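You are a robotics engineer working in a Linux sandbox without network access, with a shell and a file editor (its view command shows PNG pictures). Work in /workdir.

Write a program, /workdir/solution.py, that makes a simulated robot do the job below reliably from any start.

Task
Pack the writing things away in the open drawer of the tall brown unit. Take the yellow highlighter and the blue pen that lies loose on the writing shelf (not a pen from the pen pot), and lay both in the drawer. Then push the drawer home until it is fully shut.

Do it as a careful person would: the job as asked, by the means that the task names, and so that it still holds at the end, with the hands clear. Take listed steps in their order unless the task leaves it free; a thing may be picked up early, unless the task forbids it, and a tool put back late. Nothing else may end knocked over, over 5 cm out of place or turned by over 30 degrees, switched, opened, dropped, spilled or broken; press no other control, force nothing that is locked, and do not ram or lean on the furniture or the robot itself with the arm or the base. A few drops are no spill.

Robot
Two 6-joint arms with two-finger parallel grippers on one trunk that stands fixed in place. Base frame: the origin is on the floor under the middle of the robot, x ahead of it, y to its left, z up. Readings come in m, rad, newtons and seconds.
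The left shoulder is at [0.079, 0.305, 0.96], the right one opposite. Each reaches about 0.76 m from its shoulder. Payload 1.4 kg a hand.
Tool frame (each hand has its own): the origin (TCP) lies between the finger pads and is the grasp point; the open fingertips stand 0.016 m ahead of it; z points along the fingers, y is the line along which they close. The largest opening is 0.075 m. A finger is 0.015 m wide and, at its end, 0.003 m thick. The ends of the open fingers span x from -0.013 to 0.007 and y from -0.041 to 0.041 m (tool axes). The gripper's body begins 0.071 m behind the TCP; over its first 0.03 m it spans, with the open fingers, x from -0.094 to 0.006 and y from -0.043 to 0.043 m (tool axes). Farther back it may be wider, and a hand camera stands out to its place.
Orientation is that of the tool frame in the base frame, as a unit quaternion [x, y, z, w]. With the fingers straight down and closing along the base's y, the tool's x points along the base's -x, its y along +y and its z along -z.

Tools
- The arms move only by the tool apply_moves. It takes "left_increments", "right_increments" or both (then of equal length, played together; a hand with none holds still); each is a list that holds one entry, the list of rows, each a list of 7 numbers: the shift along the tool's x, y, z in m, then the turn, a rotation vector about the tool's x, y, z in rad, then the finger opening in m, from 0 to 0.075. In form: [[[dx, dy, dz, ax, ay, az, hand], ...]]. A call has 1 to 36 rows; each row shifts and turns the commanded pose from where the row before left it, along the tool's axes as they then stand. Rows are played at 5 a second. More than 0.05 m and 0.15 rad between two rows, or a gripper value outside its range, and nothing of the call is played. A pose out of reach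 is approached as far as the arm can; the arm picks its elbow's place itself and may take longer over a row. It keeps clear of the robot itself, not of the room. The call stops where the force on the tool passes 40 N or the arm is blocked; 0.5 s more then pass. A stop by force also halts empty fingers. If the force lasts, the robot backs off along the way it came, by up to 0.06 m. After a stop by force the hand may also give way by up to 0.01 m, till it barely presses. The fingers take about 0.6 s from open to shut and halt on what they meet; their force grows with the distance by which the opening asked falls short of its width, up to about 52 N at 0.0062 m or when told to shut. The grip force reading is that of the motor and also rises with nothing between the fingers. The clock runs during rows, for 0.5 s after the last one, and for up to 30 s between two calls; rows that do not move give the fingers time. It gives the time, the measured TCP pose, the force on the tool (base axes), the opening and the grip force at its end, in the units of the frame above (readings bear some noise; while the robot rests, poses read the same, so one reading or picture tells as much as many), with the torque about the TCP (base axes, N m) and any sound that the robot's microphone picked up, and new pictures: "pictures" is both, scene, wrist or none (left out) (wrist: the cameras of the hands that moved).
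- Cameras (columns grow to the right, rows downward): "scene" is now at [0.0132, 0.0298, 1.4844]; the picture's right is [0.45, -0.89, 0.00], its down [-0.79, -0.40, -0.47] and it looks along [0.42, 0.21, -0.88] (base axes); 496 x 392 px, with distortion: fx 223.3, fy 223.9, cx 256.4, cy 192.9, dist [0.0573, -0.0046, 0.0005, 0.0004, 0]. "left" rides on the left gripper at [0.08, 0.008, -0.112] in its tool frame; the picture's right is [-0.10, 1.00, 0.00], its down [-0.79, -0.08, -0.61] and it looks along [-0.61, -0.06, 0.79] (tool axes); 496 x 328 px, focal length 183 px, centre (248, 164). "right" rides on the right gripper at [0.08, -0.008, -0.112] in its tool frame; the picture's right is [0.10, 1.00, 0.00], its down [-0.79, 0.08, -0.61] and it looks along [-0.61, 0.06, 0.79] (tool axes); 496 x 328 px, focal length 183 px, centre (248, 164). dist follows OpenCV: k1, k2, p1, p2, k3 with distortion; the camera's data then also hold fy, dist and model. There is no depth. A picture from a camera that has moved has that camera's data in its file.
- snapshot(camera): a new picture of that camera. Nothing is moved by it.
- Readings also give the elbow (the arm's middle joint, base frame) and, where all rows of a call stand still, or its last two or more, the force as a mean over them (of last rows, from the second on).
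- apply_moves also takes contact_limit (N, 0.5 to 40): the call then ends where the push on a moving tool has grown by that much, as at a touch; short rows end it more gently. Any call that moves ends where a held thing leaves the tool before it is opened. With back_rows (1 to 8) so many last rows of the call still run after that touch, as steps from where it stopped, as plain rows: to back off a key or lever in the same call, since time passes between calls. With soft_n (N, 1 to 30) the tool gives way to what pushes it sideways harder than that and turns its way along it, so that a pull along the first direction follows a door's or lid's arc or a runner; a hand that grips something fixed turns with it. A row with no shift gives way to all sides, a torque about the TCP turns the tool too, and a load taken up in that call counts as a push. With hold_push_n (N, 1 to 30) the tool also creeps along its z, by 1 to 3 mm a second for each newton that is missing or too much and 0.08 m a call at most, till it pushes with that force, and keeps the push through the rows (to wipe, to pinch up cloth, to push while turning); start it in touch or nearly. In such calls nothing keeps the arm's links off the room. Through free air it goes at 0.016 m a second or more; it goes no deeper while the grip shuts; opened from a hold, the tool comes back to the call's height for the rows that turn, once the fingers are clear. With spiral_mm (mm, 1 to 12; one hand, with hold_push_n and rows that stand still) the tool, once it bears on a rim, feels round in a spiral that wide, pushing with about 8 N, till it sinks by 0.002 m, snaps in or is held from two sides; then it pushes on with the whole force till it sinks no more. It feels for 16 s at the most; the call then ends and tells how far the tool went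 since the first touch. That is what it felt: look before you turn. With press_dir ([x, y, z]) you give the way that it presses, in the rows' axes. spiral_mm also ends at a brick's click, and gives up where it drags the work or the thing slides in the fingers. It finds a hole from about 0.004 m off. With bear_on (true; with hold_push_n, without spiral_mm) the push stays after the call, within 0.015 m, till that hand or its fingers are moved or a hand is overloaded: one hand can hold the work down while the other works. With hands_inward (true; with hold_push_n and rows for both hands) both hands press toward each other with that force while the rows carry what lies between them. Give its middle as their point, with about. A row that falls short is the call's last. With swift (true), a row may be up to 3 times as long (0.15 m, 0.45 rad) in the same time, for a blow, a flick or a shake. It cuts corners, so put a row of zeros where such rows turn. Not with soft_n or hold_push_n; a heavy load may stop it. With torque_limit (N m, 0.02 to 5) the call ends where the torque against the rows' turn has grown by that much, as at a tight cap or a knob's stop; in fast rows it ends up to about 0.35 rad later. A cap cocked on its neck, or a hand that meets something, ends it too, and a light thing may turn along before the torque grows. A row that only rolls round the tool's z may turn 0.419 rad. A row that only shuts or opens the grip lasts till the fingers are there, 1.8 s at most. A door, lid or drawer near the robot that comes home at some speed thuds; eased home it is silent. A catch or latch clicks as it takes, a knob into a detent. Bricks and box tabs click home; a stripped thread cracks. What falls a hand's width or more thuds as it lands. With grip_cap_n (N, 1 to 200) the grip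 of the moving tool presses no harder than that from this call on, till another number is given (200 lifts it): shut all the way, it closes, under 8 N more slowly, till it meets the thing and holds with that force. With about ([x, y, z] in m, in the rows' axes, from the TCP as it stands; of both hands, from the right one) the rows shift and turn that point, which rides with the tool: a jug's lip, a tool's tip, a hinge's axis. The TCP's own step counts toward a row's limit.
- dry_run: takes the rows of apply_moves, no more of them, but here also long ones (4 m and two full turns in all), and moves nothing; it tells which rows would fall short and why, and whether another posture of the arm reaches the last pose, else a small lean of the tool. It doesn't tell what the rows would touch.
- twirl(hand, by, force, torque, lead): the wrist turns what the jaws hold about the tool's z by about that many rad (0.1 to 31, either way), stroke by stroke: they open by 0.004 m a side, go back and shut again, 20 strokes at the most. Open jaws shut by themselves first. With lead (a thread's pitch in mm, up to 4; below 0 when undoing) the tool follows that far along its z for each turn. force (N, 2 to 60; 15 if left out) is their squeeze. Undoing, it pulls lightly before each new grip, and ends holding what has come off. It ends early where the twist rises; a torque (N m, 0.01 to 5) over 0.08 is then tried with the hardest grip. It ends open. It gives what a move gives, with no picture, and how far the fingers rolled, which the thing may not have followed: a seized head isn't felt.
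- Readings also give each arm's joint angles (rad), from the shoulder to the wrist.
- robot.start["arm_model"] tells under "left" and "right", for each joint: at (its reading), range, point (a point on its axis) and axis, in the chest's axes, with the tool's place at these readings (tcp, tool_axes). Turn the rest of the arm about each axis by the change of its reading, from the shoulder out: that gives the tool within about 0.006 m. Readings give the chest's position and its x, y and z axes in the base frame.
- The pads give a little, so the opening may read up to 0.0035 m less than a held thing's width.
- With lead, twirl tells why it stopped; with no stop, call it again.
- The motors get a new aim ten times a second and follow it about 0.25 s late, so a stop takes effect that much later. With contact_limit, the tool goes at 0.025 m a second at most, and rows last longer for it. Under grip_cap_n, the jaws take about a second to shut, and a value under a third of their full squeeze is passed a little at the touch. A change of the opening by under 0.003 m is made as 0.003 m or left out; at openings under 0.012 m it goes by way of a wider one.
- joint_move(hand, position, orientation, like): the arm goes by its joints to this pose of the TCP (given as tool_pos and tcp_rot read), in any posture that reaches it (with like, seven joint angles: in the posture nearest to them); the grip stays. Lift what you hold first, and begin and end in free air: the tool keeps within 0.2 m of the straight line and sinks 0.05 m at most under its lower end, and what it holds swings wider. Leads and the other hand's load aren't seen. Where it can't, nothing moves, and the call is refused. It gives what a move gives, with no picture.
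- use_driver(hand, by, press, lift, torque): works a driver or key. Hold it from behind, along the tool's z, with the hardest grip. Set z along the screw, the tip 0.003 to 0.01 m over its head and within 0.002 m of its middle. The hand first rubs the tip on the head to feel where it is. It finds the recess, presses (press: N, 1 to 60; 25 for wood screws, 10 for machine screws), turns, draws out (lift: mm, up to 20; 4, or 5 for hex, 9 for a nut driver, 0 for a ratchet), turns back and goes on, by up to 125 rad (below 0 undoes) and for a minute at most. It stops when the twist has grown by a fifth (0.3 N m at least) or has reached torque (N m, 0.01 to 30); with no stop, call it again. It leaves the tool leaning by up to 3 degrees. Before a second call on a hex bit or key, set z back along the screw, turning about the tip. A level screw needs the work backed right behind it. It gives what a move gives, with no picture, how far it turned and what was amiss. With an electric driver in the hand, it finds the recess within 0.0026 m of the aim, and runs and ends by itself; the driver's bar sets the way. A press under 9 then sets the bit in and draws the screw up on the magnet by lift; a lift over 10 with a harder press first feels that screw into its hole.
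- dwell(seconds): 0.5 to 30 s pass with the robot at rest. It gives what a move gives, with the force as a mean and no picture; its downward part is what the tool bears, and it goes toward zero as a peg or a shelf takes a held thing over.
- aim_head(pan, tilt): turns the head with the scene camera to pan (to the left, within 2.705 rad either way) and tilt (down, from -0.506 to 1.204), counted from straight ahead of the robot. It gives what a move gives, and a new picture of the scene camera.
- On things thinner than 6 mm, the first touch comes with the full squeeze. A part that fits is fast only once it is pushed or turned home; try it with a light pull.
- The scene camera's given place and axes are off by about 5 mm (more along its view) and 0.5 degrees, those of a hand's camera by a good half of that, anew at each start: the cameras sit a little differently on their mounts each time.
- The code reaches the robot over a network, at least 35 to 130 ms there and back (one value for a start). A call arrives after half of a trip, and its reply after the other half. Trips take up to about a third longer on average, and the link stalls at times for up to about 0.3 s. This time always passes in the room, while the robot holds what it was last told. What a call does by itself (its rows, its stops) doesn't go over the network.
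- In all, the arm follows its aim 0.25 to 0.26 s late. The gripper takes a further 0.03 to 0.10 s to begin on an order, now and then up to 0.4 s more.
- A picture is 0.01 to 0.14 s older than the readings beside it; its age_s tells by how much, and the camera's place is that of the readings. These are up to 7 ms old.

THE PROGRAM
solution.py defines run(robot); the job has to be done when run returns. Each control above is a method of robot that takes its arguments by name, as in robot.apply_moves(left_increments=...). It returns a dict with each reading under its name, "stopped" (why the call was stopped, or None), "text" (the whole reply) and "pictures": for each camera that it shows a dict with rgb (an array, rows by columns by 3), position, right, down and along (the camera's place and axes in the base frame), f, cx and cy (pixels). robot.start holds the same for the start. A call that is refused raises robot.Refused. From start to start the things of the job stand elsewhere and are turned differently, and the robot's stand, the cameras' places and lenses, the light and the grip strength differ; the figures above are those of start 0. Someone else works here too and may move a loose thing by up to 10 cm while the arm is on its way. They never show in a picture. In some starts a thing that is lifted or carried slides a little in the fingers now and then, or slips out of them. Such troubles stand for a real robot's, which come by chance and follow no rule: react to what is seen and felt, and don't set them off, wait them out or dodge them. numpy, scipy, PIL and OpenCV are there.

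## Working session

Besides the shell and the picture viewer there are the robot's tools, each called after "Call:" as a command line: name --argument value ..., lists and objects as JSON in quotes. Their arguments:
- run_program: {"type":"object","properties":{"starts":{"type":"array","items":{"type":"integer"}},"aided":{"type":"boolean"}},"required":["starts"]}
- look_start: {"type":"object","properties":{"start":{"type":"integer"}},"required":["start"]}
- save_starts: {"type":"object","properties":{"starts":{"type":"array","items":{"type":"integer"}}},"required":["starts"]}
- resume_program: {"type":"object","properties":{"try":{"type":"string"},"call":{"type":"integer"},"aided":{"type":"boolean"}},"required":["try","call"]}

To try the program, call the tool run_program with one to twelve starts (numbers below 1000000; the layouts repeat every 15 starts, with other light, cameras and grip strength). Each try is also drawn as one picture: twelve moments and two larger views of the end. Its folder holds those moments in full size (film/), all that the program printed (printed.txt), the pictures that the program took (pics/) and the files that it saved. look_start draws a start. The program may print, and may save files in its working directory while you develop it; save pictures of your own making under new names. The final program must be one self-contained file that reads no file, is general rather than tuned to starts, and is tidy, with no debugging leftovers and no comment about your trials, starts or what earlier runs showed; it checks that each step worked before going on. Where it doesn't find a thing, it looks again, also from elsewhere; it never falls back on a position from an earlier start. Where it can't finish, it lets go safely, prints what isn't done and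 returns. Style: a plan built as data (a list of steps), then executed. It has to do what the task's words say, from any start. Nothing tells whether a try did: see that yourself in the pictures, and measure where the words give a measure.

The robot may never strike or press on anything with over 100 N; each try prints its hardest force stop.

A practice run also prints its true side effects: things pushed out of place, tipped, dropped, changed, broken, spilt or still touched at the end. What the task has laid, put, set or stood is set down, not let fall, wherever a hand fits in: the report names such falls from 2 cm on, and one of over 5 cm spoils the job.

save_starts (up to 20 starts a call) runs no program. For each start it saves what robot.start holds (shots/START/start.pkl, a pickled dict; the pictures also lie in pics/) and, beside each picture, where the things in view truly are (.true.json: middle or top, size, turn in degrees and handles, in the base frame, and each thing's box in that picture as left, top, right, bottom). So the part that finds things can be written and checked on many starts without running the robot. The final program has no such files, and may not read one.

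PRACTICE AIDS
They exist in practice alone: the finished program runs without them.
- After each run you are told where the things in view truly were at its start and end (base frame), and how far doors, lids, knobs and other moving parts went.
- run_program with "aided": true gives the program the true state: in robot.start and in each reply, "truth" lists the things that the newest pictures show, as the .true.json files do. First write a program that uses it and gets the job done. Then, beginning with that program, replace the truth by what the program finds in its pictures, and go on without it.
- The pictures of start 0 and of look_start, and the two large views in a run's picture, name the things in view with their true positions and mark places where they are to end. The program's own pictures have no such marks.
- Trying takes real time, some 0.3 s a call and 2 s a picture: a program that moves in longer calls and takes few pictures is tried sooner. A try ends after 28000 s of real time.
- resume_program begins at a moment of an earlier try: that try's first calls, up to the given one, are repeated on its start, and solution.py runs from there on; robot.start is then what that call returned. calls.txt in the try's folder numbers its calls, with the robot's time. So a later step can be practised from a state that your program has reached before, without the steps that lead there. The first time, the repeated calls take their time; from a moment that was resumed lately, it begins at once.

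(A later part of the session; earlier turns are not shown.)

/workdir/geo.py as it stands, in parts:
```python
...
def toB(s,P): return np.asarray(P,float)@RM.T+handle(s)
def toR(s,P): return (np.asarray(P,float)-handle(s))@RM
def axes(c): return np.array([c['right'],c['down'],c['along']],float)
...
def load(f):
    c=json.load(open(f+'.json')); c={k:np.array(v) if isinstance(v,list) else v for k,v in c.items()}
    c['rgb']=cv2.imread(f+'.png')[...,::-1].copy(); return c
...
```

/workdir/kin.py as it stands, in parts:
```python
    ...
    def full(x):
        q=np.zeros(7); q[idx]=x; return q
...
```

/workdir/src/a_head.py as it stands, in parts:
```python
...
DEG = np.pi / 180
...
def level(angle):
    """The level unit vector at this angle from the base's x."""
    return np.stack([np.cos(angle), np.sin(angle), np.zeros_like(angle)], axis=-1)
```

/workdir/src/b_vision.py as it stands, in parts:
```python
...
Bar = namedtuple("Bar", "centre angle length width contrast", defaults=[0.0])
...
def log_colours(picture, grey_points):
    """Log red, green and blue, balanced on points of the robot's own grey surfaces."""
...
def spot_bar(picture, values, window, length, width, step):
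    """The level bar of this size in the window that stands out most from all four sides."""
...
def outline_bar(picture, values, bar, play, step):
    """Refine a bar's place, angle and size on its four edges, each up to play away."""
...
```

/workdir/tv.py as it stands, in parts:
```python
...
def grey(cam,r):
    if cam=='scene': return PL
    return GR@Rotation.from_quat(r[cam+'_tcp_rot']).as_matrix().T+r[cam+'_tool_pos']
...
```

```bash
cd /workdir; cat > tv2.py <<'EOF'
from tv import *
TH={'highlighter':(vivid_yellow,0.11,0.017),'pen':(vivid_blue,0.082,0.011)}
for f in sorted(glob.glob('runs/008_*/log.pkl'))[:int(sys.argv[1])]:
    s=int(re.search(r'start(\d+)',f)[1]); L=pickle.load(open(f,'rb')); T={}
    for i,(tag,r) in enumerate(L):
        tr=r.get('truth'); 
        if tr:
            for t in (tr['things'] if isinstance(tr,dict) else tr):
                if t['name'] in TH and t.get('tilt',0)<30: T[t['name']]=t
        for cam,pic in (r.get('pictures') or {}).items():
            if i==0 or cam=='right': continue
            lc=log_colours(pic,grey(cam,r)); out=f'{s} {i} {cam:5s} z {r["left_tool_pos"][2]:.3f} w {r["left_grip_width"]:.3f}'
            for n,(fn,Ln,W) in TH.items():
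                v=fn(*lc); c=toR(s,T[n]['centre']) if n in T else np.array([0.3,0.5,0.72])
                win=Bar(toB(s,[0.224+0.15,0.56,0.74]),45*DEG,0.34,0.6) if c[1]>0.22 else Bar(toB(s,[0.14,0,0.743]),45*DEG,0.2,0.3)
                t0=time.time(); b=spot_bar(pic,v,win,Ln,W,0.003); o=outline_bar(pic,v,b,(0.025,0.012),0.001); dt=time.time()-t0
                if n in T:
                    y=T[n]['yaw']*DEG; d=o.centre-T[n]['centre']
                    out+=f' | {n[:3]} {"S" if c[1]>0.22 else "D"} c {o.contrast:.2f} al {d@level(y)*1e3:4.0f} ac {d@level(y+90*DEG)*1e3:4.0f} an {((o.angle-y)/DEG+90)%180-90:3.0f} L {o.length*1e3:3.0f} W {o.width*1e3:2.0f}'
            print(out)
print(dt)
EOF
python3 tv2.py 5
```

```text
11 4 left  z 0.962 w 0.075 | hig S c 0.45 al   13 ac    2 an   1 L 113 W 20 | pen S c 0.44 al    0 ac    7 an   1 L  75 W 10
11 5 scene z 0.962 w 0.075 | hig S c 0.28 al   19 ac    1 an  -2 L 105 W 22 | pen S c 0.20 al  -21 ac    9 an  -1 L  78 W 15
11 6 left  z 0.890 w 0.038 | hig S c 0.51 al   14 ac    0 an   0 L 121 W 18 | pen S c 0.16 al  -56 ac    2 an  -4 L  43 W  5
11 7 left  z 0.824 w 0.038 | hig S c 0.50 al   15 ac    0 an   0 L 125 W 18 | pen S c 0.02 al  -59 ac -181 an   5 L  53 W  6
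11 8 left  z 0.788 w 0.038 | hig S c 0.48 al   18 ac    0 an   0 L 130 W 18 | pen S c 0.02 al  -82 ac -183 an  -5 L  34 W  6
11 12 left  z 0.879 w 0.015 | hig S c 0.34 al   68 ac    3 an   3 L 118 W 34 | pen S c 0.02 al  -95 ac -180 an  -2 L  38 W  5
11 14 left  z 0.879 w 0.015 | hig D c 0.30 al   89 ac    9 an  -2 L 145 W 36 | pen S c 0.00 al -157 ac   90 an  79 L  83 W 19
11 18 left  z 0.871 w 0.028 | hig D c 0.44 al   11 ac   -3 an   0 L 119 W 16 | pen S c 0.00 al -157 ac   90 an  79 L  83 W 19
11 19 scene z 0.913 w 0.028 | hig D c 0.27 al   10 ac    4 an  -2 L 113 W 24 | pen S c 0.13 al    6 ac    9 an   1 L  34 W 15
11 19 left  z 0.913 w 0.028 | hig D c 0.03 al   83 ac -115 an   4 L 132 W 31 | pen S c 0.48 al  -13 ac   11 an   1 L  78 W 12
11 20 left  z 0.888 w 0.031 | hig D c 0.05 al  -91 ac   65 an  -4 L 106 W 22 | pen S c 0.43 al   -8 ac    0 an   0 L  76 W  9
11 21 left  z 0.794 w 0.031 | hig D c 0.03 al  -98 ac   68 an   4 L 106 W 12 | pen S c 0.46 al   -8 ac    3 an   0 L  75 W  8
11 22 left  z 0.761 w 0.031 | hig D c 0.02 al  -77 ac -103 an -56 L 110 W 34 | pen S c 0.46 al   -6 ac    2 an   0 L  74 W  9
11 26 left  z 0.880 w 0.009 | hig D c 0.01 al   65 ac -118 an -88 L  65 W 11 | pen S c 0.44 al -103 ac    0 an  -4 L  72 W 20
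11 28 left  z 0.878 w 0.009 | hig D c 0.44 al    9 ac   -4 an   0 L 119 W 16 | pen D c 0.44 al -102 ac   11 an  -2 L  71 W 19
11 32 left  z 0.869 w 0.029 | hig D c 0.44 al   10 ac   -3 an   0 L 119 W 17 | pen D c 0.38 al  -23 ac    6 an   0 L  83 W  8
11 33 scene z 0.913 w 0.029 | hig D c 0.26 al   11 ac    3 an  -2 L 115 W 25 | pen D c 0.10 al  -21 ac    1 an  -1 L  71 W  8
11 33 left  z 0.913 w 0.029 | hig D c 0.03 al    7 ac   80 an  75 L 116 W 23 | pen D c 0.00 al -245 ac  110 an  83 L  83 W 19
11 41 scene z 0.912 w 0.029 | hig D c 0.02 al  -52 ac -253 an -10 L 137 W 13 | pen D c 0.00 al -184 ac  193 an   3 L  83 W 19
12 4 left  z 0.956 w 0.075 | hig S c 0.16 al   10 ac   17 an -23 L  72 W 15 | pen S c 0.14 al  -67 ac   20 an  10 L  36 W  9
12 5 scene z 0.956 w 0.075 | hig S c 0.27 al   23 ac   10 an  -0 L 102 W 23 | pen S c 0.17 al  -23 ac   -8 an  -1 L  73 W 15
12 6 left  z 0.897 w 0.038 | hig S c 0.47 al   15 ac   -0 an   4 L 117 W 18 | pen S c 0.01 al  -58 ac  257 an -72 L 107 W  4
12 7 left  z 0.821 w 0.038 | hig S c 0.47 al   16 ac    5 an   5 L 121 W 18 | pen S c 0.00 al  -41 ac  233 an -72 L 108 W  4
12 8 left  z 0.790 w 0.038 | hig S c 0.48 al   18 ac    7 an   5 L 124 W 18 | pen S c 0.01 al  224 ac  190 an  63 L  85 W  4
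12 12 left  z 0.879 w 0.015 | hig S c 0.38 al   79 ac   22 an   4 L 149 W 31 | pen S c 0.07 al  -63 ac  268 an -62 L  98 W  7
12 14 left  z 0.880 w 0.015 | hig D c 0.30 al   80 ac   23 an   4 L 150 W 35 | pen S c 0.00 al  253 ac -126 an  74 L  83 W 19
12 18 left  z 0.870 w 0.028 | hig D c 0.44 al    8 ac   -3 an   4 L 117 W 16 | pen S c 0.00 al  253 ac -126 an  74 L  83 W 19
12 19 scene z 0.913 w 0.028 | hig D c 0.19 al    5 ac    4 an  -2 L 114 W 26 | pen S c 0.18 al  -22 ac   -8 an  -2 L  74 W 15
12 19 left  z 0.913 w 0.028 | hig D c 0.02 al  -67 ac  -80 an -45 L 101 W 30 | pen S c 0.00 al  167 ac  138 an   4 L  53 W  4
12 20 left  z 0.890 w 0.030 | hig D c 0.03 al   13 ac -115 an -18 L  72 W 20 | pen S c 0.45 al  -31 ac    9 an   4 L  82 W  8
12 21 left  z 0.798 w 0.030 | hig D c 0.04 al  -58 ac  -88 an -28 L 126 W 28 | pen S c 0.47 al  -34 ac    5 an   4 L  78 W  7
12 22 left  z 0.760 w 0.030 | hig D c 0.03 al  -57 ac  -81 an  -2 L 129 W 25 | pen S c 0.49 al  -37 ac    4 an   4 L  77 W  7
12 26 left  z 0.881 w 0.009 | hig D c 0.03 al  -66 ac  -71 an -38 L 105 W 34 | pen S c 0.49 al   10 ac    2 an  -0 L 107 W 20
12 28 left  z 0.884 w 0.009 | hig D c 0.45 al   27 ac    3 an   3 L 126 W 18 | pen S c 0.00 al  253 ac -126 an  74 L  83 W 19
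12 32 left  z 0.872 w 0.028 | hig D c 0.45 al    6 ac   -6 an   4 L 116 W 15 | pen S c 0.00 al  253 ac -126 an  74 L  83 W 19
12 33 scene z 0.908 w 0.028 | hig D c 0.20 al    5 ac    3 an  -0 L 114 W 27 | pen S c 0.00 al  253 ac -126 an  74 L  83 W 19
12 33 left  z 0.908 w 0.028 | hig D c 0.02 al  -70 ac  -84 an -38 L 104 W 34 | pen S c 0.00 al  168 ac  139 an   1 L  57 W  4
12 41 scene z 0.908 w 0.028 | hig D c 0.02 al   81 ac -112 an   8 L  86 W 10 | pen S c 0.00 al  253 ac -126 an  74 L  83 W 19
14 4 left  z 0.959 w 0.075 | hig S c 0.45 al  -18 ac  -22 an  -4 L 112 W 21 | pen S c 0.49 al  -26 ac   23 an  -5 L  78 W 11
14 5 scene z 0.959 w 0.075 | hig S c 0.32 al   21 ac   10 an  -2 L 108 W 22 | pen S c 0.30 al  -13 ac    8 an   0 L  80 W 15
14 6 left  z 0.896 w 0.038 | hig S c 0.48 al    5 ac    3 an  -5 L 114 W 18 | pen S c 0.00 al -145 ac -233 an  12 L  59 W  4
14 7 left  z 0.823 w 0.038 | hig S c 0.49 al   10 ac    6 an  -4 L 119 W 18 | pen S c 0.00 al -139 ac -234 an   2 L  34 W  4
14 8 left  z 0.788 w 0.038 | hig S c 0.48 al   13 ac    4 an  -5 L 121 W 18 | pen S c 0.00 al   89 ac -263 an -49 L  34 W  4
14 12 left  z 0.882 w 0.015 | hig S c 0.36 al   83 ac    1 an  -4 L 149 W 35 | pen S c 0.00 al -151 ac -237 an  13 L  39 W  4
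14 14 left  z 0.876 w 0.015 | hig D c 0.34 al   81 ac    8 an  -6 L 145 W 35 | pen S c 0.00 al -306 ac  -23 an -79 L  83 W 19
14 18 left  z 0.869 w 0.028 | hig D c 0.47 al    4 ac    1 an  -6 L 112 W 15 | pen S c 0.00 al -306 ac  -23 an -79 L  83 W 19
14 19 scene z 0.915 w 0.028 | hig D c 0.31 al   -1 ac   -2 an   0 L 109 W 19 | pen S c 0.10 al  -13 ac    6 an   1 L  82 W 12
14 19 left  z 0.915 w 0.028 | hig D c 0.09 al   61 ac   81 an -15 L 100 W 26 | pen S c 0.00 al -153 ac -212 an -38 L  83 W  6
14 20 left  z 0.886 w 0.031 | hig D c 0.00 al  228 ac -156 an  78 L 111 W 21 | pen S c 0.46 al  -25 ac   11 an  -4 L  80 W 10
14 21 left  z 0.800 w 0.031 | hig D c 0.00 al  228 ac -156 an  78 L 111 W 21 | pen S c 0.47 al  -24 ac    9 an  -4 L  78 W  9
14 22 left  z 0.759 w 0.031 | hig D c 0.00 al  228 ac -156 an  78 L 111 W 21 | pen S c 0.43 al  -27 ac    8 an  -4 L  77 W  9
14 26 left  z 0.880 w 0.009 | hig D c 0.00 al  228 ac -156 an  78 L 111 W 21 | pen S c 0.47 al   29 ac  -23 an  -3 L 104 W 21
14 28 left  z 0.880 w 0.009 | hig D c 0.46 al    7 ac   -1 an  -6 L 113 W 15 | pen S c 0.00 al -306 ac  -23 an -79 L  83 W 19
14 32 left  z 0.866 w 0.028 | hig D c 0.48 al    8 ac   -0 an  -6 L 113 W 16 | pen S c 0.00 al -306 ac  -23 an -79 L  83 W 19
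14 33 scene z 0.912 w 0.028 | hig D c 0.29 al   -2 ac   -3 an  -3 L 105 W 18 | pen S c 0.00 al -306 ac  -23 an -79 L  83 W 19
14 33 left  z 0.912 w 0.028 | hig D c 0.09 al   62 ac   81 an -14 L 104 W 24 | pen S c 0.00 al -170 ac -251 an  86 L  34 W  4
14 41 scene z 0.912 w 0.028 | hig D c 0.02 al  -80 ac -250 an -27 L 146 W 12 | pen S c 0.00 al -306 ac  -23 an -79 L  83 W 19
4 4 left  z 0.958 w 0.075 | hig S c 0.42 al    8 ac   19 an  -4 L 114 W 19 | pen S c 0.10 al  -84 ac    7 an  12 L  34 W  7
4 5 scene z 0.958 w 0.075 | hig S c 0.33 al    8 ac   20 an  -1 L 107 W 20 | pen S c 0.20 al  -20 ac  -12 an  -0 L  53 W 12
4 6 left  z 0.895 w 0.038 | hig S c 0.47 al   22 ac   -3 an  -2 L 119 W 19 | pen S c 0.06 al   58 ac    5 an -12 L  90 W  4
4 7 left  z 0.824 w 0.038 | hig S c 0.47 al   22 ac    0 an  -2 L 123 W 18 | pen S c 0.00 al  -47 ac  279 an  84 L 105 W  4
4 8 left  z 0.787 w 0.038 | hig S c 0.47 al   23 ac    1 an  -2 L 126 W 18 | pen S c 0.00 al  179 ac  172 an  -7 L  34 W  4
4 12 left  z 0.881 w 0.015 | hig S c 0.38 al   95 ac    2 an  -2 L 151 W 31 | pen S c 0.00 al  205 ac  169 an -12 L  42 W  5
4 14 left  z 0.876 w 0.015 | hig D c 0.36 al  100 ac   -2 an  -4 L 150 W 33 | pen S c 0.00 al  241 ac -113 an  74 L  83 W 19
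4 18 left  z 0.866 w 0.028 | hig D c 0.43 al   25 ac   -8 an  -2 L 118 W 17 | pen S c 0.00 al  241 ac -113 an  74 L  83 W 19
4 19 scene z 0.916 w 0.028 | hig D c 0.32 al   -8 ac   -3 an  -2 L 108 W 23 | pen S c 0.00 al -120 ac   87 an  79 L  83 W 19
4 19 left  z 0.916 w 0.028 | hig D c 0.04 al   39 ac   75 an  42 L 136 W 18 | pen S c 0.17 al   23 ac  -12 an  -2 L  34 W 11
6 4 left  z 0.959 w 0.075 | hig S c 0.43 al   11 ac  -46 an   0 L 113 W 22 | pen S c 0.45 al   -1 ac   -9 an  -2 L  85 W 10
6 5 scene z 0.959 w 0.075 | hig S c 0.31 al   15 ac   -2 an  -1 L 108 W 21 | pen S c 0.22 al  -14 ac   -8 an  -3 L  79 W 12
6 6 left  z 0.889 w 0.038 | hig S c 0.48 al   -1 ac   -4 an  -2 L 108 W 18 | pen S c 0.00 al  -99 ac  293 an  88 L 107 W  5
6 7 left  z 0.824 w 0.038 | hig S c 0.49 al    5 ac   -2 an  -2 L 111 W 17 | pen S c 0.00 al  180 ac  143 an  66 L  83 W 19
6 8 left  z 0.789 w 0.038 | hig S c 0.49 al    9 ac   -2 an  -2 L 112 W 17 | pen S c 0.00 al  122 ac  258 an  81 L  83 W 19
6 12 left  z 0.882 w 0.015 | hig S c 0.41 al   82 ac   -3 an  -2 L 143 W 34 | pen S c 0.01 al  -93 ac  292 an -76 L 104 W  5
6 14 left  z 0.878 w 0.015 | hig D c 0.35 al   76 ac    7 an  -4 L 133 W 32 | pen S c 0.00 al  210 ac  -90 an  76 L  83 W 19
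6 18 left  z 0.869 w 0.028 | hig D c 0.46 al   -5 ac   -3 an  -2 L 108 W 15 | pen S c 0.00 al  210 ac  -90 an  76 L  83 W 19
6 19 scene z 0.913 w 0.028 | hig D c 0.31 al   13 ac   -2 an  -0 L 113 W 20 | pen S c 0.19 al   -3 ac   -7 an  -6 L  54 W 14
6 19 left  z 0.913 w 0.028 | hig D c 0.08 al   35 ac   86 an  -9 L 115 W 19 | pen S c 0.22 al   -3 ac  -22 an  -2 L  39 W 10
6 20 left  z 0.890 w 0.030 | hig D c 0.05 al  -86 ac   66 an  -4 L  98 W  9 | pen S c 0.47 al  -20 ac  -14 an  -3 L  78 W  9
6 21 left  z 0.799 w 0.030 | hig D c 0.01 al  -86 ac -104 an   0 L 126 W 35 | pen S c 0.47 al  -23 ac   -6 an  -3 L  73 W  7
6 22 left  z 0.759 w 0.030 | hig D c 0.01 al  -56 ac -108 an -28 L 100 W 27 | pen S c 0.46 al  -28 ac   -6 an  -3 L  71 W  7
6 26 left  z 0.882 w 0.009 | hig D c 0.01 al  -76 ac  -95 an -86 L 112 W 29 | pen S c 0.50 al   58 ac    9 an  -1 L 105 W 20
6 28 left  z 0.878 w 0.009 | hig D c 0.43 al   -4 ac   -7 an  -2 L 108 W 15 | pen D c 0.50 al   41 ac   -8 an  -1 L 102 W 17
6 32 left  z 0.869 w 0.028 | hig D c 0.46 al   -3 ac   -7 an  -2 L 107 W 15 | pen D c 0.33 al  -30 ac   -7 an  -2 L  78 W  7
6 33 scene z 0.913 w 0.028 | hig D c 0.31 al   13 ac   -3 an   0 L 112 W 21 | pen D c 0.15 al  -16 ac   -3 an   0 L  79 W  8
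6 33 left  z 0.913 w 0.028 | hig D c 0.07 al   31 ac   83 an -15 L 109 W 21 | pen D c 0.01 al  -20 ac  -23 an   1 L  34 W  6
6 41 scene z 0.912 w 0.028 | hig D c 0.03 al  -66 ac -208 an  12 L 132 W 11 | pen D c 0.00 al  216 ac -115 an  80 L  83 W 19
0.23767757415771484
```

```bash
cd /workdir/src; cat > c_space.py <<'EOF'

# ---------------------------------------------------------------------------- the room and the arms in it


class Room:
    """The furniture's frame, and the boxes in it that the arms keep away from."""

    def __init__(self, origin, angle, gap):
        self.origin, self.angle, self.gap = origin, angle, gap
        self.axes = np.array([level(angle), level(angle + 90 * DEG), UP])
        self.mug = None
        inner, outer = DRAWER_HALF_WIDTH, DRAWER_HALF_WIDTH + DRAWER_WALL
        boxes = [  # least corner, greatest corner, wanted distance, whether a touch is ruled out
            ((0, -2, 0), (1, UNIT_SIDE, 2), 0.05, True),                                     # tall unit
            ((-0.026, -0.04, 0.88), (0, 0.04, 1.04), 0.04, True),                            # its handles
            ((SHELF_DEPTH + 0.03, 0, 0), (1, 2, 2), 0.05, True),                             # wall
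            ((0.15, 0, 1.28), (1, 2, 2), 0.04, True),                                        # wall cupboard
            ((-gap - DRAWER_WALL, -0.215, FRONT_BOTTOM), (0.01 - gap, 0.215, FRONT_TOP), 0.04, True),
            ((-gap, inner, FRONT_BOTTOM), (0, outer, DRAWER_RIM), 0.03, True),
            ((-gap, -outer, FRONT_BOTTOM), (0, -inner, DRAWER_RIM), 0.03, True),
            ((0, UNIT_SIDE, 0), (1, 2, PAPERS_TOP), 0.02, False),                            # shelf
            ((0.02, 0.68, 0), (1, 2, 0.80), 0.03, False),                                    # letter tray
            ((0.135, 0.59, 0), (1, 2, 0.85), 0.03, False),                                   # glassware
            ((0.24, 0.53, 0), (1, 2, 0.90), 0.03, False),                                    # pen pot
        ]
        self.low, self.high, self.wanted, self.firm = (np.array(column) for column in zip(*boxes))

    def place(self, depth, side, height):
        return self.origin + np.array([depth, side, height]) @ self.axes

    def local(self, points):
        return (points - self.origin) @ self.axes.T

    def shelf_window(self, height):
        return Bar(self.place(SHELF_DEPTH / 2 - 0.005, UNIT_SIDE + 0.3, height), self.angle, SHELF_DEPTH, 0.6)

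    def drawer_window(self, height):
        return Bar(self.place(-self.gap / 2, 0, height), self.angle, self.gap, 2 * DRAWER_HALF_WIDTH)


def strung(*rods):
    """Balls (x, y, z, radius) strung along rods, each given by its two ends and its radius."""
    balls = []
    for start, end, radius in rods:
        count = int(np.linalg.norm(np.subtract(end, start)) / max(radius, 0.015)) + 2
        balls += [[*centre, radius] for centre in np.linspace(start, end, count)]
    return np.array(balls)


HAND = strung(
    *[((0, 0.016 * y, 0.008), (0.003, 0.034 * y, -0.053), 0.008) for y in (-1, 1)],          # fingers
    *[((-0.004, 0.018 * y, 0.011), (-0.078, 0.038 * y, -0.055), 0.005) for y in (-1, 1)],
    *[((0.002, 0.036 * y, -0.062), (-0.088, 0.036 * y, -0.062), 0.011) for y in (-1, 1)],    # their rail
    *[((x, -0.03, -0.062), (x, 0.03, -0.062), 0.014) for x in (-0.003, -0.085)],
    ((-0.044, 0, -0.08), (-0.044, 0, -0.166), 0.037),                                        # motor
    ((-0.02, 0.008, -0.134), (0.09, 0.008, -0.125), 0.01),                                   # camera
    ((0.08, 0.008, -0.12), (0.087, 0.008, -0.132), 0.018),
)
HAND_WITH_LOAD = np.r_[HAND, strung(((-0.07, 0, 0.009), (0.07, 0, 0.009), 0.008))]


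def hand_rotation(heading, pitch, lean):
    """The tool's axes with the camera behind, the fingers tipped ahead by pitch and to the left by lean."""
    angles = np.stack(np.broadcast_arrays(heading, lean, -pitch), axis=-1)
    return Rotation.from_euler("ZXY", angles).as_matrix() @ FINGERS_DOWN


def posture_of(hand, position, rotation):
    """A tool pose as swing, radius and height of the wrist, then pitch, lean and roll at the wrist."""
    x, y, z = np.moveaxis(position + rotation @ WRIST - ARM_BASE[hand], -1, 0)
    swing = np.arctan2(y, x)
    relative = Rotation.from_rotvec(-swing[..., None] * UP) * Rotation.from_matrix(rotation @ FINGERS_DOWN)
    return np.concatenate([np.stack([swing, np.hypot(x, y), z], axis=-1), relative.as_euler("YXZ") * [-1, 1, 1]], -1)


def pose_of(hand, postures):
    """The tool positions and rotations of these postures."""
    swing, radius, height = postures[:, :1], postures[:, 1:2], postures[:, 2:3]
    turn = Rotation.from_rotvec(swing * UP) * Rotation.from_euler("YXZ", postures[:, 3:] * [-1, 1, 1])
    rotation = turn.as_matrix() @ FINGERS_DOWN
    return ARM_BASE[hand] + radius * level(swing[:, 0]) + height * UP - rotation @ WRIST, rotation


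def between(path, count):
    """The path with each leg cut into count pieces."""
    share = np.linspace(0, 1, count, endpoint=False)[None, :, None]
    return np.r_[(path[:-1, None] * (1 - share) + path[1:, None] * share).reshape(-1, 6), path[-1:]]


def box_distance(points, low, high):
    beyond = np.maximum(low - points, points - high)
    return np.linalg.norm(np.maximum(beyond, 0), axis=-1) + np.minimum(beyond.max(axis=-1), 0)


def rod_distance(points, start, end):
    span = end - start
    share = np.clip(((points - start) * span).sum(-1) / (span * span).sum(-1), 0, 1)
    return np.linalg.norm(points - start - share[..., None] * span, axis=-1)


class Planner:
    """Rates one arm's postures by their distance from the robot itself and the room, and plans with that."""

    WEIGHTS = np.array([0.3, 1, 1, 0.2, 0.2, 0.08])

    def __init__(self, hand, room, balls):
        self.hand, self.room, self.balls = hand, room, balls

    def linkage(self, postures):
        """Shoulder, elbow and the two wrist joints, and how far the arm is from the ends of its range."""
        swing, radius, height, pitch, _, roll = postures.T
        out = radius - WRIST_LINK * np.sin(pitch) - SHOULDER_OUT
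        up = height + WRIST_LINK * np.cos(pitch) - SHOULDER_HEIGHT
        span, slope = np.hypot(out, up), np.arctan2(out, up)
        upper = slope - np.arccos(np.clip((span**2 + UPPER_ARM**2 - FOREARM**2) / (2 * span * UPPER_ARM), -1, 1))
        lower = slope + np.arccos(np.clip((span**2 + FOREARM**2 - UPPER_ARM**2) / (2 * span * FOREARM), -1, 1))
        joints = [ARM_BASE[self.hand] + (SHOULDER_OUT + x)[:, None] * level(swing) + (SHOULDER_HEIGHT + z)[:, None] * UP
                  for x, z in [(0 * out, 0 * up), (UPPER_ARM * np.sin(upper), UPPER_ARM * np.cos(upper)), (out, up),
                               (radius - SHOULDER_OUT, height - SHOULDER_HEIGHT)]]
        spare = [UPPER_ARM + FOREARM - span, 0.1 * (ROLL_RANGE - np.abs(roll)),
                 0.1 * (PITCH_RANGE - np.abs(np.pi - pitch - lower - FOREARM_CRANK))]
        return [joint[:, None] for joint in joints], spare

    def distances(self, postures):
        """Distance to each obstacle per posture, the distance wanted, and whether a touch is ruled out."""
        position, rotation = pose_of(self.hand, postures)
        centres, radii = position[:, None] + self.balls[:, :3] @ rotation.transpose(0, 2, 1), self.balls[:, 3]
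        (shoulder, elbow, wrist_top, wrist), spare = self.linkage(postures)
        base = ARM_BASE[self.hand] + PLATE[1, 2] * UP
        own = [box_distance(centres, *PLATE), rod_distance(centres, shoulder, elbow) - 0.044,
               rod_distance(centres, base, base + 0.1 * UP) - 0.042,
               box_distance(centres, base - [0.04, 0.1, 0], base + [0.04, 0.1, 0.02])]
        gaps = np.stack(spare + [(gap - radii).min(axis=1) for gap in own], axis=1)
        wanted, firm = np.full(gaps.shape[1], 0.02), np.full(gaps.shape[1], True)
        if self.room is None:
            return gaps, wanted, firm
        links = [wrist + (wrist_top - wrist) * share for share in (0.5, 1)]
        links += [wrist_top + (elbow - wrist_top) * share for share in (0.15, 0.3, 0.5, 0.75, 1)]
        centres, radii = np.concatenate([centres, *links], axis=1), np.r_[radii, [0.05] * len(links)]
        room = self.room
        boxes = box_distance(room.local(centres)[:, None], room.low[:, None], room.high[:, None]) - radii
        gaps, wanted, firm = np.c_[gaps, boxes.min(axis=2)], np.r_[wanted, room.wanted], np.r_[firm, room.firm]
        if room.mug is None:
            return gaps, wanted, firm
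        beyond = np.stack([np.linalg.norm((centres - room.mug)[..., :2], axis=-1), centres[..., 2]], axis=-1)
        mug = box_distance(beyond, -1, np.array([MUG_RADIUS, MUG_TOP])) - radii
        return np.c_[gaps, mug.min(axis=1)], np.r_[wanted, 0.035], np.r_[firm, False]

    def strain(self, postures):
        """Per posture and obstacle: 0 at the wanted distance, growing steeply toward a touch."""
        gaps, wanted, firm = self.distances(postures)
        return np.maximum(1 - gaps / wanted, 0) ** 2 * np.where(firm, 1.5, 1)

    def clear(self, postures):
        gaps, _, firm = self.distances(postures)
        return gaps[:, firm].min(axis=1) > 0.002

    def ease(self, posture):
        """The nearest posture with room around it."""
        def misfit(other):
            return np.r_[(other - posture) * self.WEIGHTS * 5, self.strain(other[None])[0]]
        return least_squares(misfit, posture, x_scale=0.02 / self.WEIGHTS, max_nfev=30).x

    def routes(self, start, goal):
        """Clear paths from start to goal, each bent away from obstacles out of another first guess."""
        straight = np.linspace(start, goal, 6)
        guesses = [straight]
        for roll in (-1, 1):
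            tucked = straight.copy()
            tucked[1:-1, 2] = np.maximum(tucked[1:-1, 2], 1.09)
            tucked[2:-2, [1, 5]] = 0.2, roll
            guesses.append(tucked)

        def path_of(inner):
            return np.vstack([start, inner.reshape(-1, 6), goal])

        def misfit(inner):
            path = path_of(inner)
            return np.r_[(np.diff(path, axis=0) * self.WEIGHTS).ravel(), 0.3 * self.strain(between(path, 6)).ravel()]

        scale = np.tile(0.02 / self.WEIGHTS, 4)
        fits = [least_squares(misfit, guess[1:-1].ravel(), x_scale=scale, ftol=0.01, max_nfev=30)
                for guess in (guesses if self.strain(between(straight, 6)).max() > 1 else guesses[:1])]
        paths = [path_of(fit.x) for fit in sorted(fits, key=lambda fit: fit.cost)]
        return [path for path in paths if self.clear(between(path, 12)[8:]).all()]

EOF
cd ..; cat > tp.py <<'EOF'
import time,numpy as np,sys
for f in 'a_head b_vision c_space'.split(): exec(open(f'src/{f}.py').read())
np.set_printoptions(precision=3,suppress=True,linewidth=190)
def mk(u,v):
    R=Room(level(45*DEG)*(u+0.224)+level(135*DEG)*v,45*DEG,0.186); R.mug=R.place(0.149,0.517,0.72); return R
def P(h,p,he,pi=0,le=0): return posture_of(h,np.array(p,float),hand_rotation(he*DEG,pi*DEG,le*DEG))
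if __name__=='__main__':
  for u,v in [(0.178,-0.328),(0.178,-0.378),(0.178,-0.279),(0.228,-0.378),(0.328,-0.378),(0.328,-0.279),(0.128,-0.378)]:
    R=mk(u,v); pl=Planner('left',R,HAND_WITH_LOAD)
    park=P('left',[0.1,0.52,0.96],50); hl=pl.ease(P('left',R.place(0.138,0.368,0.885),45,10)); dr=pl.ease(P('left',R.place(-0.064,0.08,0.885),-45,10,10))
    print(u,v,'hl',R.local(pose_of('left',hl[None])[0]),hl[3:]/DEG,'dr',R.local(pose_of('left',dr[None])[0]),dr[3:]/DEG)
    for n,a,b in [('park-hl',park,hl),('hl-dr',hl,dr),('dr-park',dr,park)]:
        t=time.time(); rs=pl.routes(a,b); t=time.time()-t
        print('  ',n,len(rs),'t %.1f'%t,pl.distances(between(rs[0],12))[0].min(0) if rs else None)
        if n=='hl-dr' and rs and u<0.2: print(np.c_[R.local(pose_of('left',rs[0])[0]),rs[0]])
EOF
python3 tp.py
```

```text
0.178 -0.328 hl [[0.138 0.368 0.885]] [ 9.193  3.952 23.067] dr [[-0.094  0.078  0.884]] [11.05   6.84  -9.091]
   park-hl 1 t 0.2 [0.175 0.161 0.029 0.048 0.074 0.116 0.076 0.06  0.307 0.131 0.052 0.284 0.179 0.538 0.111 0.146 0.075 0.047 0.033]
   hl-dr 3 t 3.2 [0.083 0.151 0.037 0.023 0.018 0.032 0.018 0.041 0.034 0.135 0.094 0.062 0.047 0.199 0.111 0.298 0.197 0.132 0.074]
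[[ 0.138  0.368  0.885  0.377  0.327  1.056  0.16   0.069  0.403]
 [ 0.006  0.371  0.897  0.145  0.233  1.065  0.02   0.076  0.537]
 [-0.091  0.388  0.912 -0.163  0.17   1.075 -0.063  0.024  0.533]
 [-0.136  0.336  0.909 -0.529  0.207  1.072 -0.032 -0.1    0.296]
 [-0.119  0.213  0.894 -0.67   0.318  1.062  0.073 -0.022  0.011]
 [-0.094  0.078  0.884 -0.722  0.434  1.054  0.193  0.119 -0.159]]
   dr-park 3 t 2.8 [0.083 0.153 0.029 0.02  0.018 0.03  0.019 0.038 0.03  0.218 0.055 0.065 0.046 0.199 0.153 0.148 0.09  0.13  0.069]
0.178 -0.378 hl [[0.138 0.368 0.885]] [ 8.601  5.12  30.542] dr [[-0.094  0.077  0.884]] [11.015  7.262 -8.408]
   park-hl 1 t 0.3 [0.155 0.152 0.029 0.056 0.075 0.116 0.08  0.061 0.307 0.124 0.049 0.284 0.179 0.538 0.111 0.133 0.063 0.03  0.032]
   hl-dr 3 t 3.1 [0.037 0.14  0.043 0.018 0.05  0.073 0.04  0.041 0.035 0.135 0.093 0.057 0.045 0.198 0.111 0.294 0.197 0.132 0.074]
[[ 0.138  0.368  0.885  0.246  0.35   1.056  0.15   0.089  0.533]
 [ 0.013  0.374  0.891  0.012  0.271  1.059  0.003  0.086  0.653]
 [-0.085  0.393  0.897 -0.286  0.215  1.061 -0.084  0.039  0.613]
 [-0.133  0.338  0.895 -0.603  0.255  1.059 -0.032 -0.046  0.372]
 [-0.119  0.211  0.888 -0.7    0.369  1.057  0.077  0.021  0.083]
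 [-0.094  0.077  0.884 -0.731  0.484  1.054  0.192  0.127 -0.147]]
   dr-park 3 t 2.3 [0.037 0.161 0.029 0.035 0.019 0.047 0.051 0.036 0.031 0.203 0.051 0.071 0.048 0.198 0.158 0.142 0.086 0.117 0.071]
0.178 -0.279 hl [[0.138 0.368 0.885]] [ 9.663  2.586 14.841] dr [[-0.094  0.078  0.884]] [11.098  6.31  -9.918]
   park-hl 1 t 0.1 [0.175 0.161 0.029 0.041 0.074 0.116 0.074 0.06  0.307 0.135 0.054 0.284 0.179 0.538 0.111 0.167 0.088 0.068 0.036]
   hl-dr 3 t 2.9 [0.128 0.106 0.02  0.02  0.017 0.033 0.025 0.04  0.034 0.135 0.094 0.058 0.047 0.199 0.111 0.298 0.197 0.132 0.074]
[[ 0.138  0.368  0.885  0.523  0.311  1.056  0.169  0.045  0.259]
 [-0.026  0.355  0.909  0.282  0.184  1.076  0.017  0.012  0.632]
 [-0.132  0.335  0.94  -0.094  0.13   1.098 -0.057 -0.143  0.993]
 [-0.155  0.303  0.922 -0.469  0.171  1.082  0.016 -0.182  0.538]
 [-0.132  0.199  0.899 -0.65   0.276  1.068  0.103 -0.075  0.146]
 [-0.094  0.078  0.884 -0.711  0.385  1.054  0.194  0.11  -0.173]]
   dr-park 3 t 3.1 [0.128 0.127 0.02  0.025 0.016 0.02  0.036 0.035 0.032 0.221 0.056 0.072 0.049 0.199 0.155 0.167 0.097 0.133 0.087]
0.228 -0.378 hl [[0.138 0.368 0.885]] [ 8.914  4.55  26.827] dr [[-0.094  0.077  0.884]] [ 11.511   6.146 -14.078]
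   park-hl 1 t 0.3 [0.117 0.158 0.029 0.067 0.081 0.116 0.088 0.061 0.307 0.133 0.063 0.284 0.179 0.538 0.111 0.131 0.065 0.046 0.032]
   hl-dr 3 t 3.2 [0.032 0.153 0.041 0.024 0.052 0.084 0.074 0.041 0.035 0.135 0.096 0.053 0.045 0.198 0.111 0.293 0.197 0.132 0.074]
   dr-park 3 t 3.1 [0.032 0.145 0.029 0.069 0.083 0.102 0.073 0.037 0.035 0.237 0.075 0.072 0.05  0.198 0.152 0.143 0.103 0.158 0.081]
0.328 -0.378 hl [[0.138 0.368 0.885]] [ 9.3    3.693 21.471] dr [[-0.094  0.079  0.881]] [ 13.945   4.014 -24.992]
   park-hl 1 t 0.3 [0.033 0.161 0.029 0.088 0.084 0.116 0.088 0.06  0.307 0.135 0.082 0.284 0.179 0.538 0.111 0.128 0.066 0.072 0.031]
   hl-dr 3 t 3.4 [0.018 0.161 0.037 0.088 0.083 0.135 0.145 0.042 0.035 0.135 0.101 0.051 0.04  0.199 0.111 0.289 0.197 0.132 0.074]
   dr-park 3 t 2.9 [0.018 0.132 0.029 0.064 0.084 0.116 0.085 0.041 0.035 0.31  0.143 0.071 0.044 0.199 0.146 0.149 0.155 0.214 0.112]
0.328 -0.279 hl [[0.138 0.368 0.885]] [ 9.846  1.757 10.017] dr [[-0.096  0.075  0.884]] [ 12.431   2.32  -28.133]
   park-hl 1 t 0.1 [0.059 0.161 0.029 0.087 0.084 0.116 0.088 0.059 0.307 0.135 0.092 0.284 0.179 0.538 0.111 0.17  0.099 0.102 0.037]
   hl-dr 3 t 2.9 [0.059 0.156 0.049 0.025 0.043 0.082 0.076 0.041 0.033 0.135 0.101 0.053 0.046 0.196 0.111 0.287 0.197 0.132 0.074]
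   dr-park 3 t 2.4 [0.092 0.125 0.029 0.052 0.084 0.11  0.065 0.041 0.032 0.344 0.166 0.071 0.05  0.196 0.151 0.183 0.191 0.249 0.142]
0.128 -0.378 hl [[0.138 0.368 0.885]] [ 8.147  5.818 35.3  ] dr [[-0.094  0.078  0.884]] [10.292  8.368 -2.994]
   park-hl 1 t 0.4 [0.175 0.143 0.029 0.05  0.059 0.11  0.063 0.061 0.307 0.119 0.032 0.284 0.179 0.538 0.111 0.132 0.067 0.027 0.033]
   hl-dr 3 t 3.9 [0.037 0.143 0.041 0.019 0.019 0.041 0.019 0.04  0.035 0.135 0.089 0.069 0.047 0.199 0.111 0.266 0.197 0.132 0.074]
[[ 0.138  0.368  0.885  0.162  0.308  1.056  0.142  0.102  0.616]
 [ 0.025  0.387  0.894 -0.096  0.237  1.062  0.012  0.094  0.566]
 [-0.053  0.408  0.906 -0.402  0.195  1.071 -0.051  0.041  0.419]
 [-0.109  0.369  0.907 -0.736  0.231  1.069 -0.058 -0.081  0.157]
 [-0.105  0.226  0.893 -0.814  0.356  1.061  0.06   0.012  0.009]
 [-0.094  0.078  0.884 -0.834  0.483  1.054  0.18   0.146 -0.052]]
   dr-park 3 t 4.5 [0.037 0.155 0.026 0.045 0.019 0.031 0.051 0.034 0.034 0.151 0.032 0.073 0.05  0.199 0.15  0.141 0.082 0.073 0.071]
```

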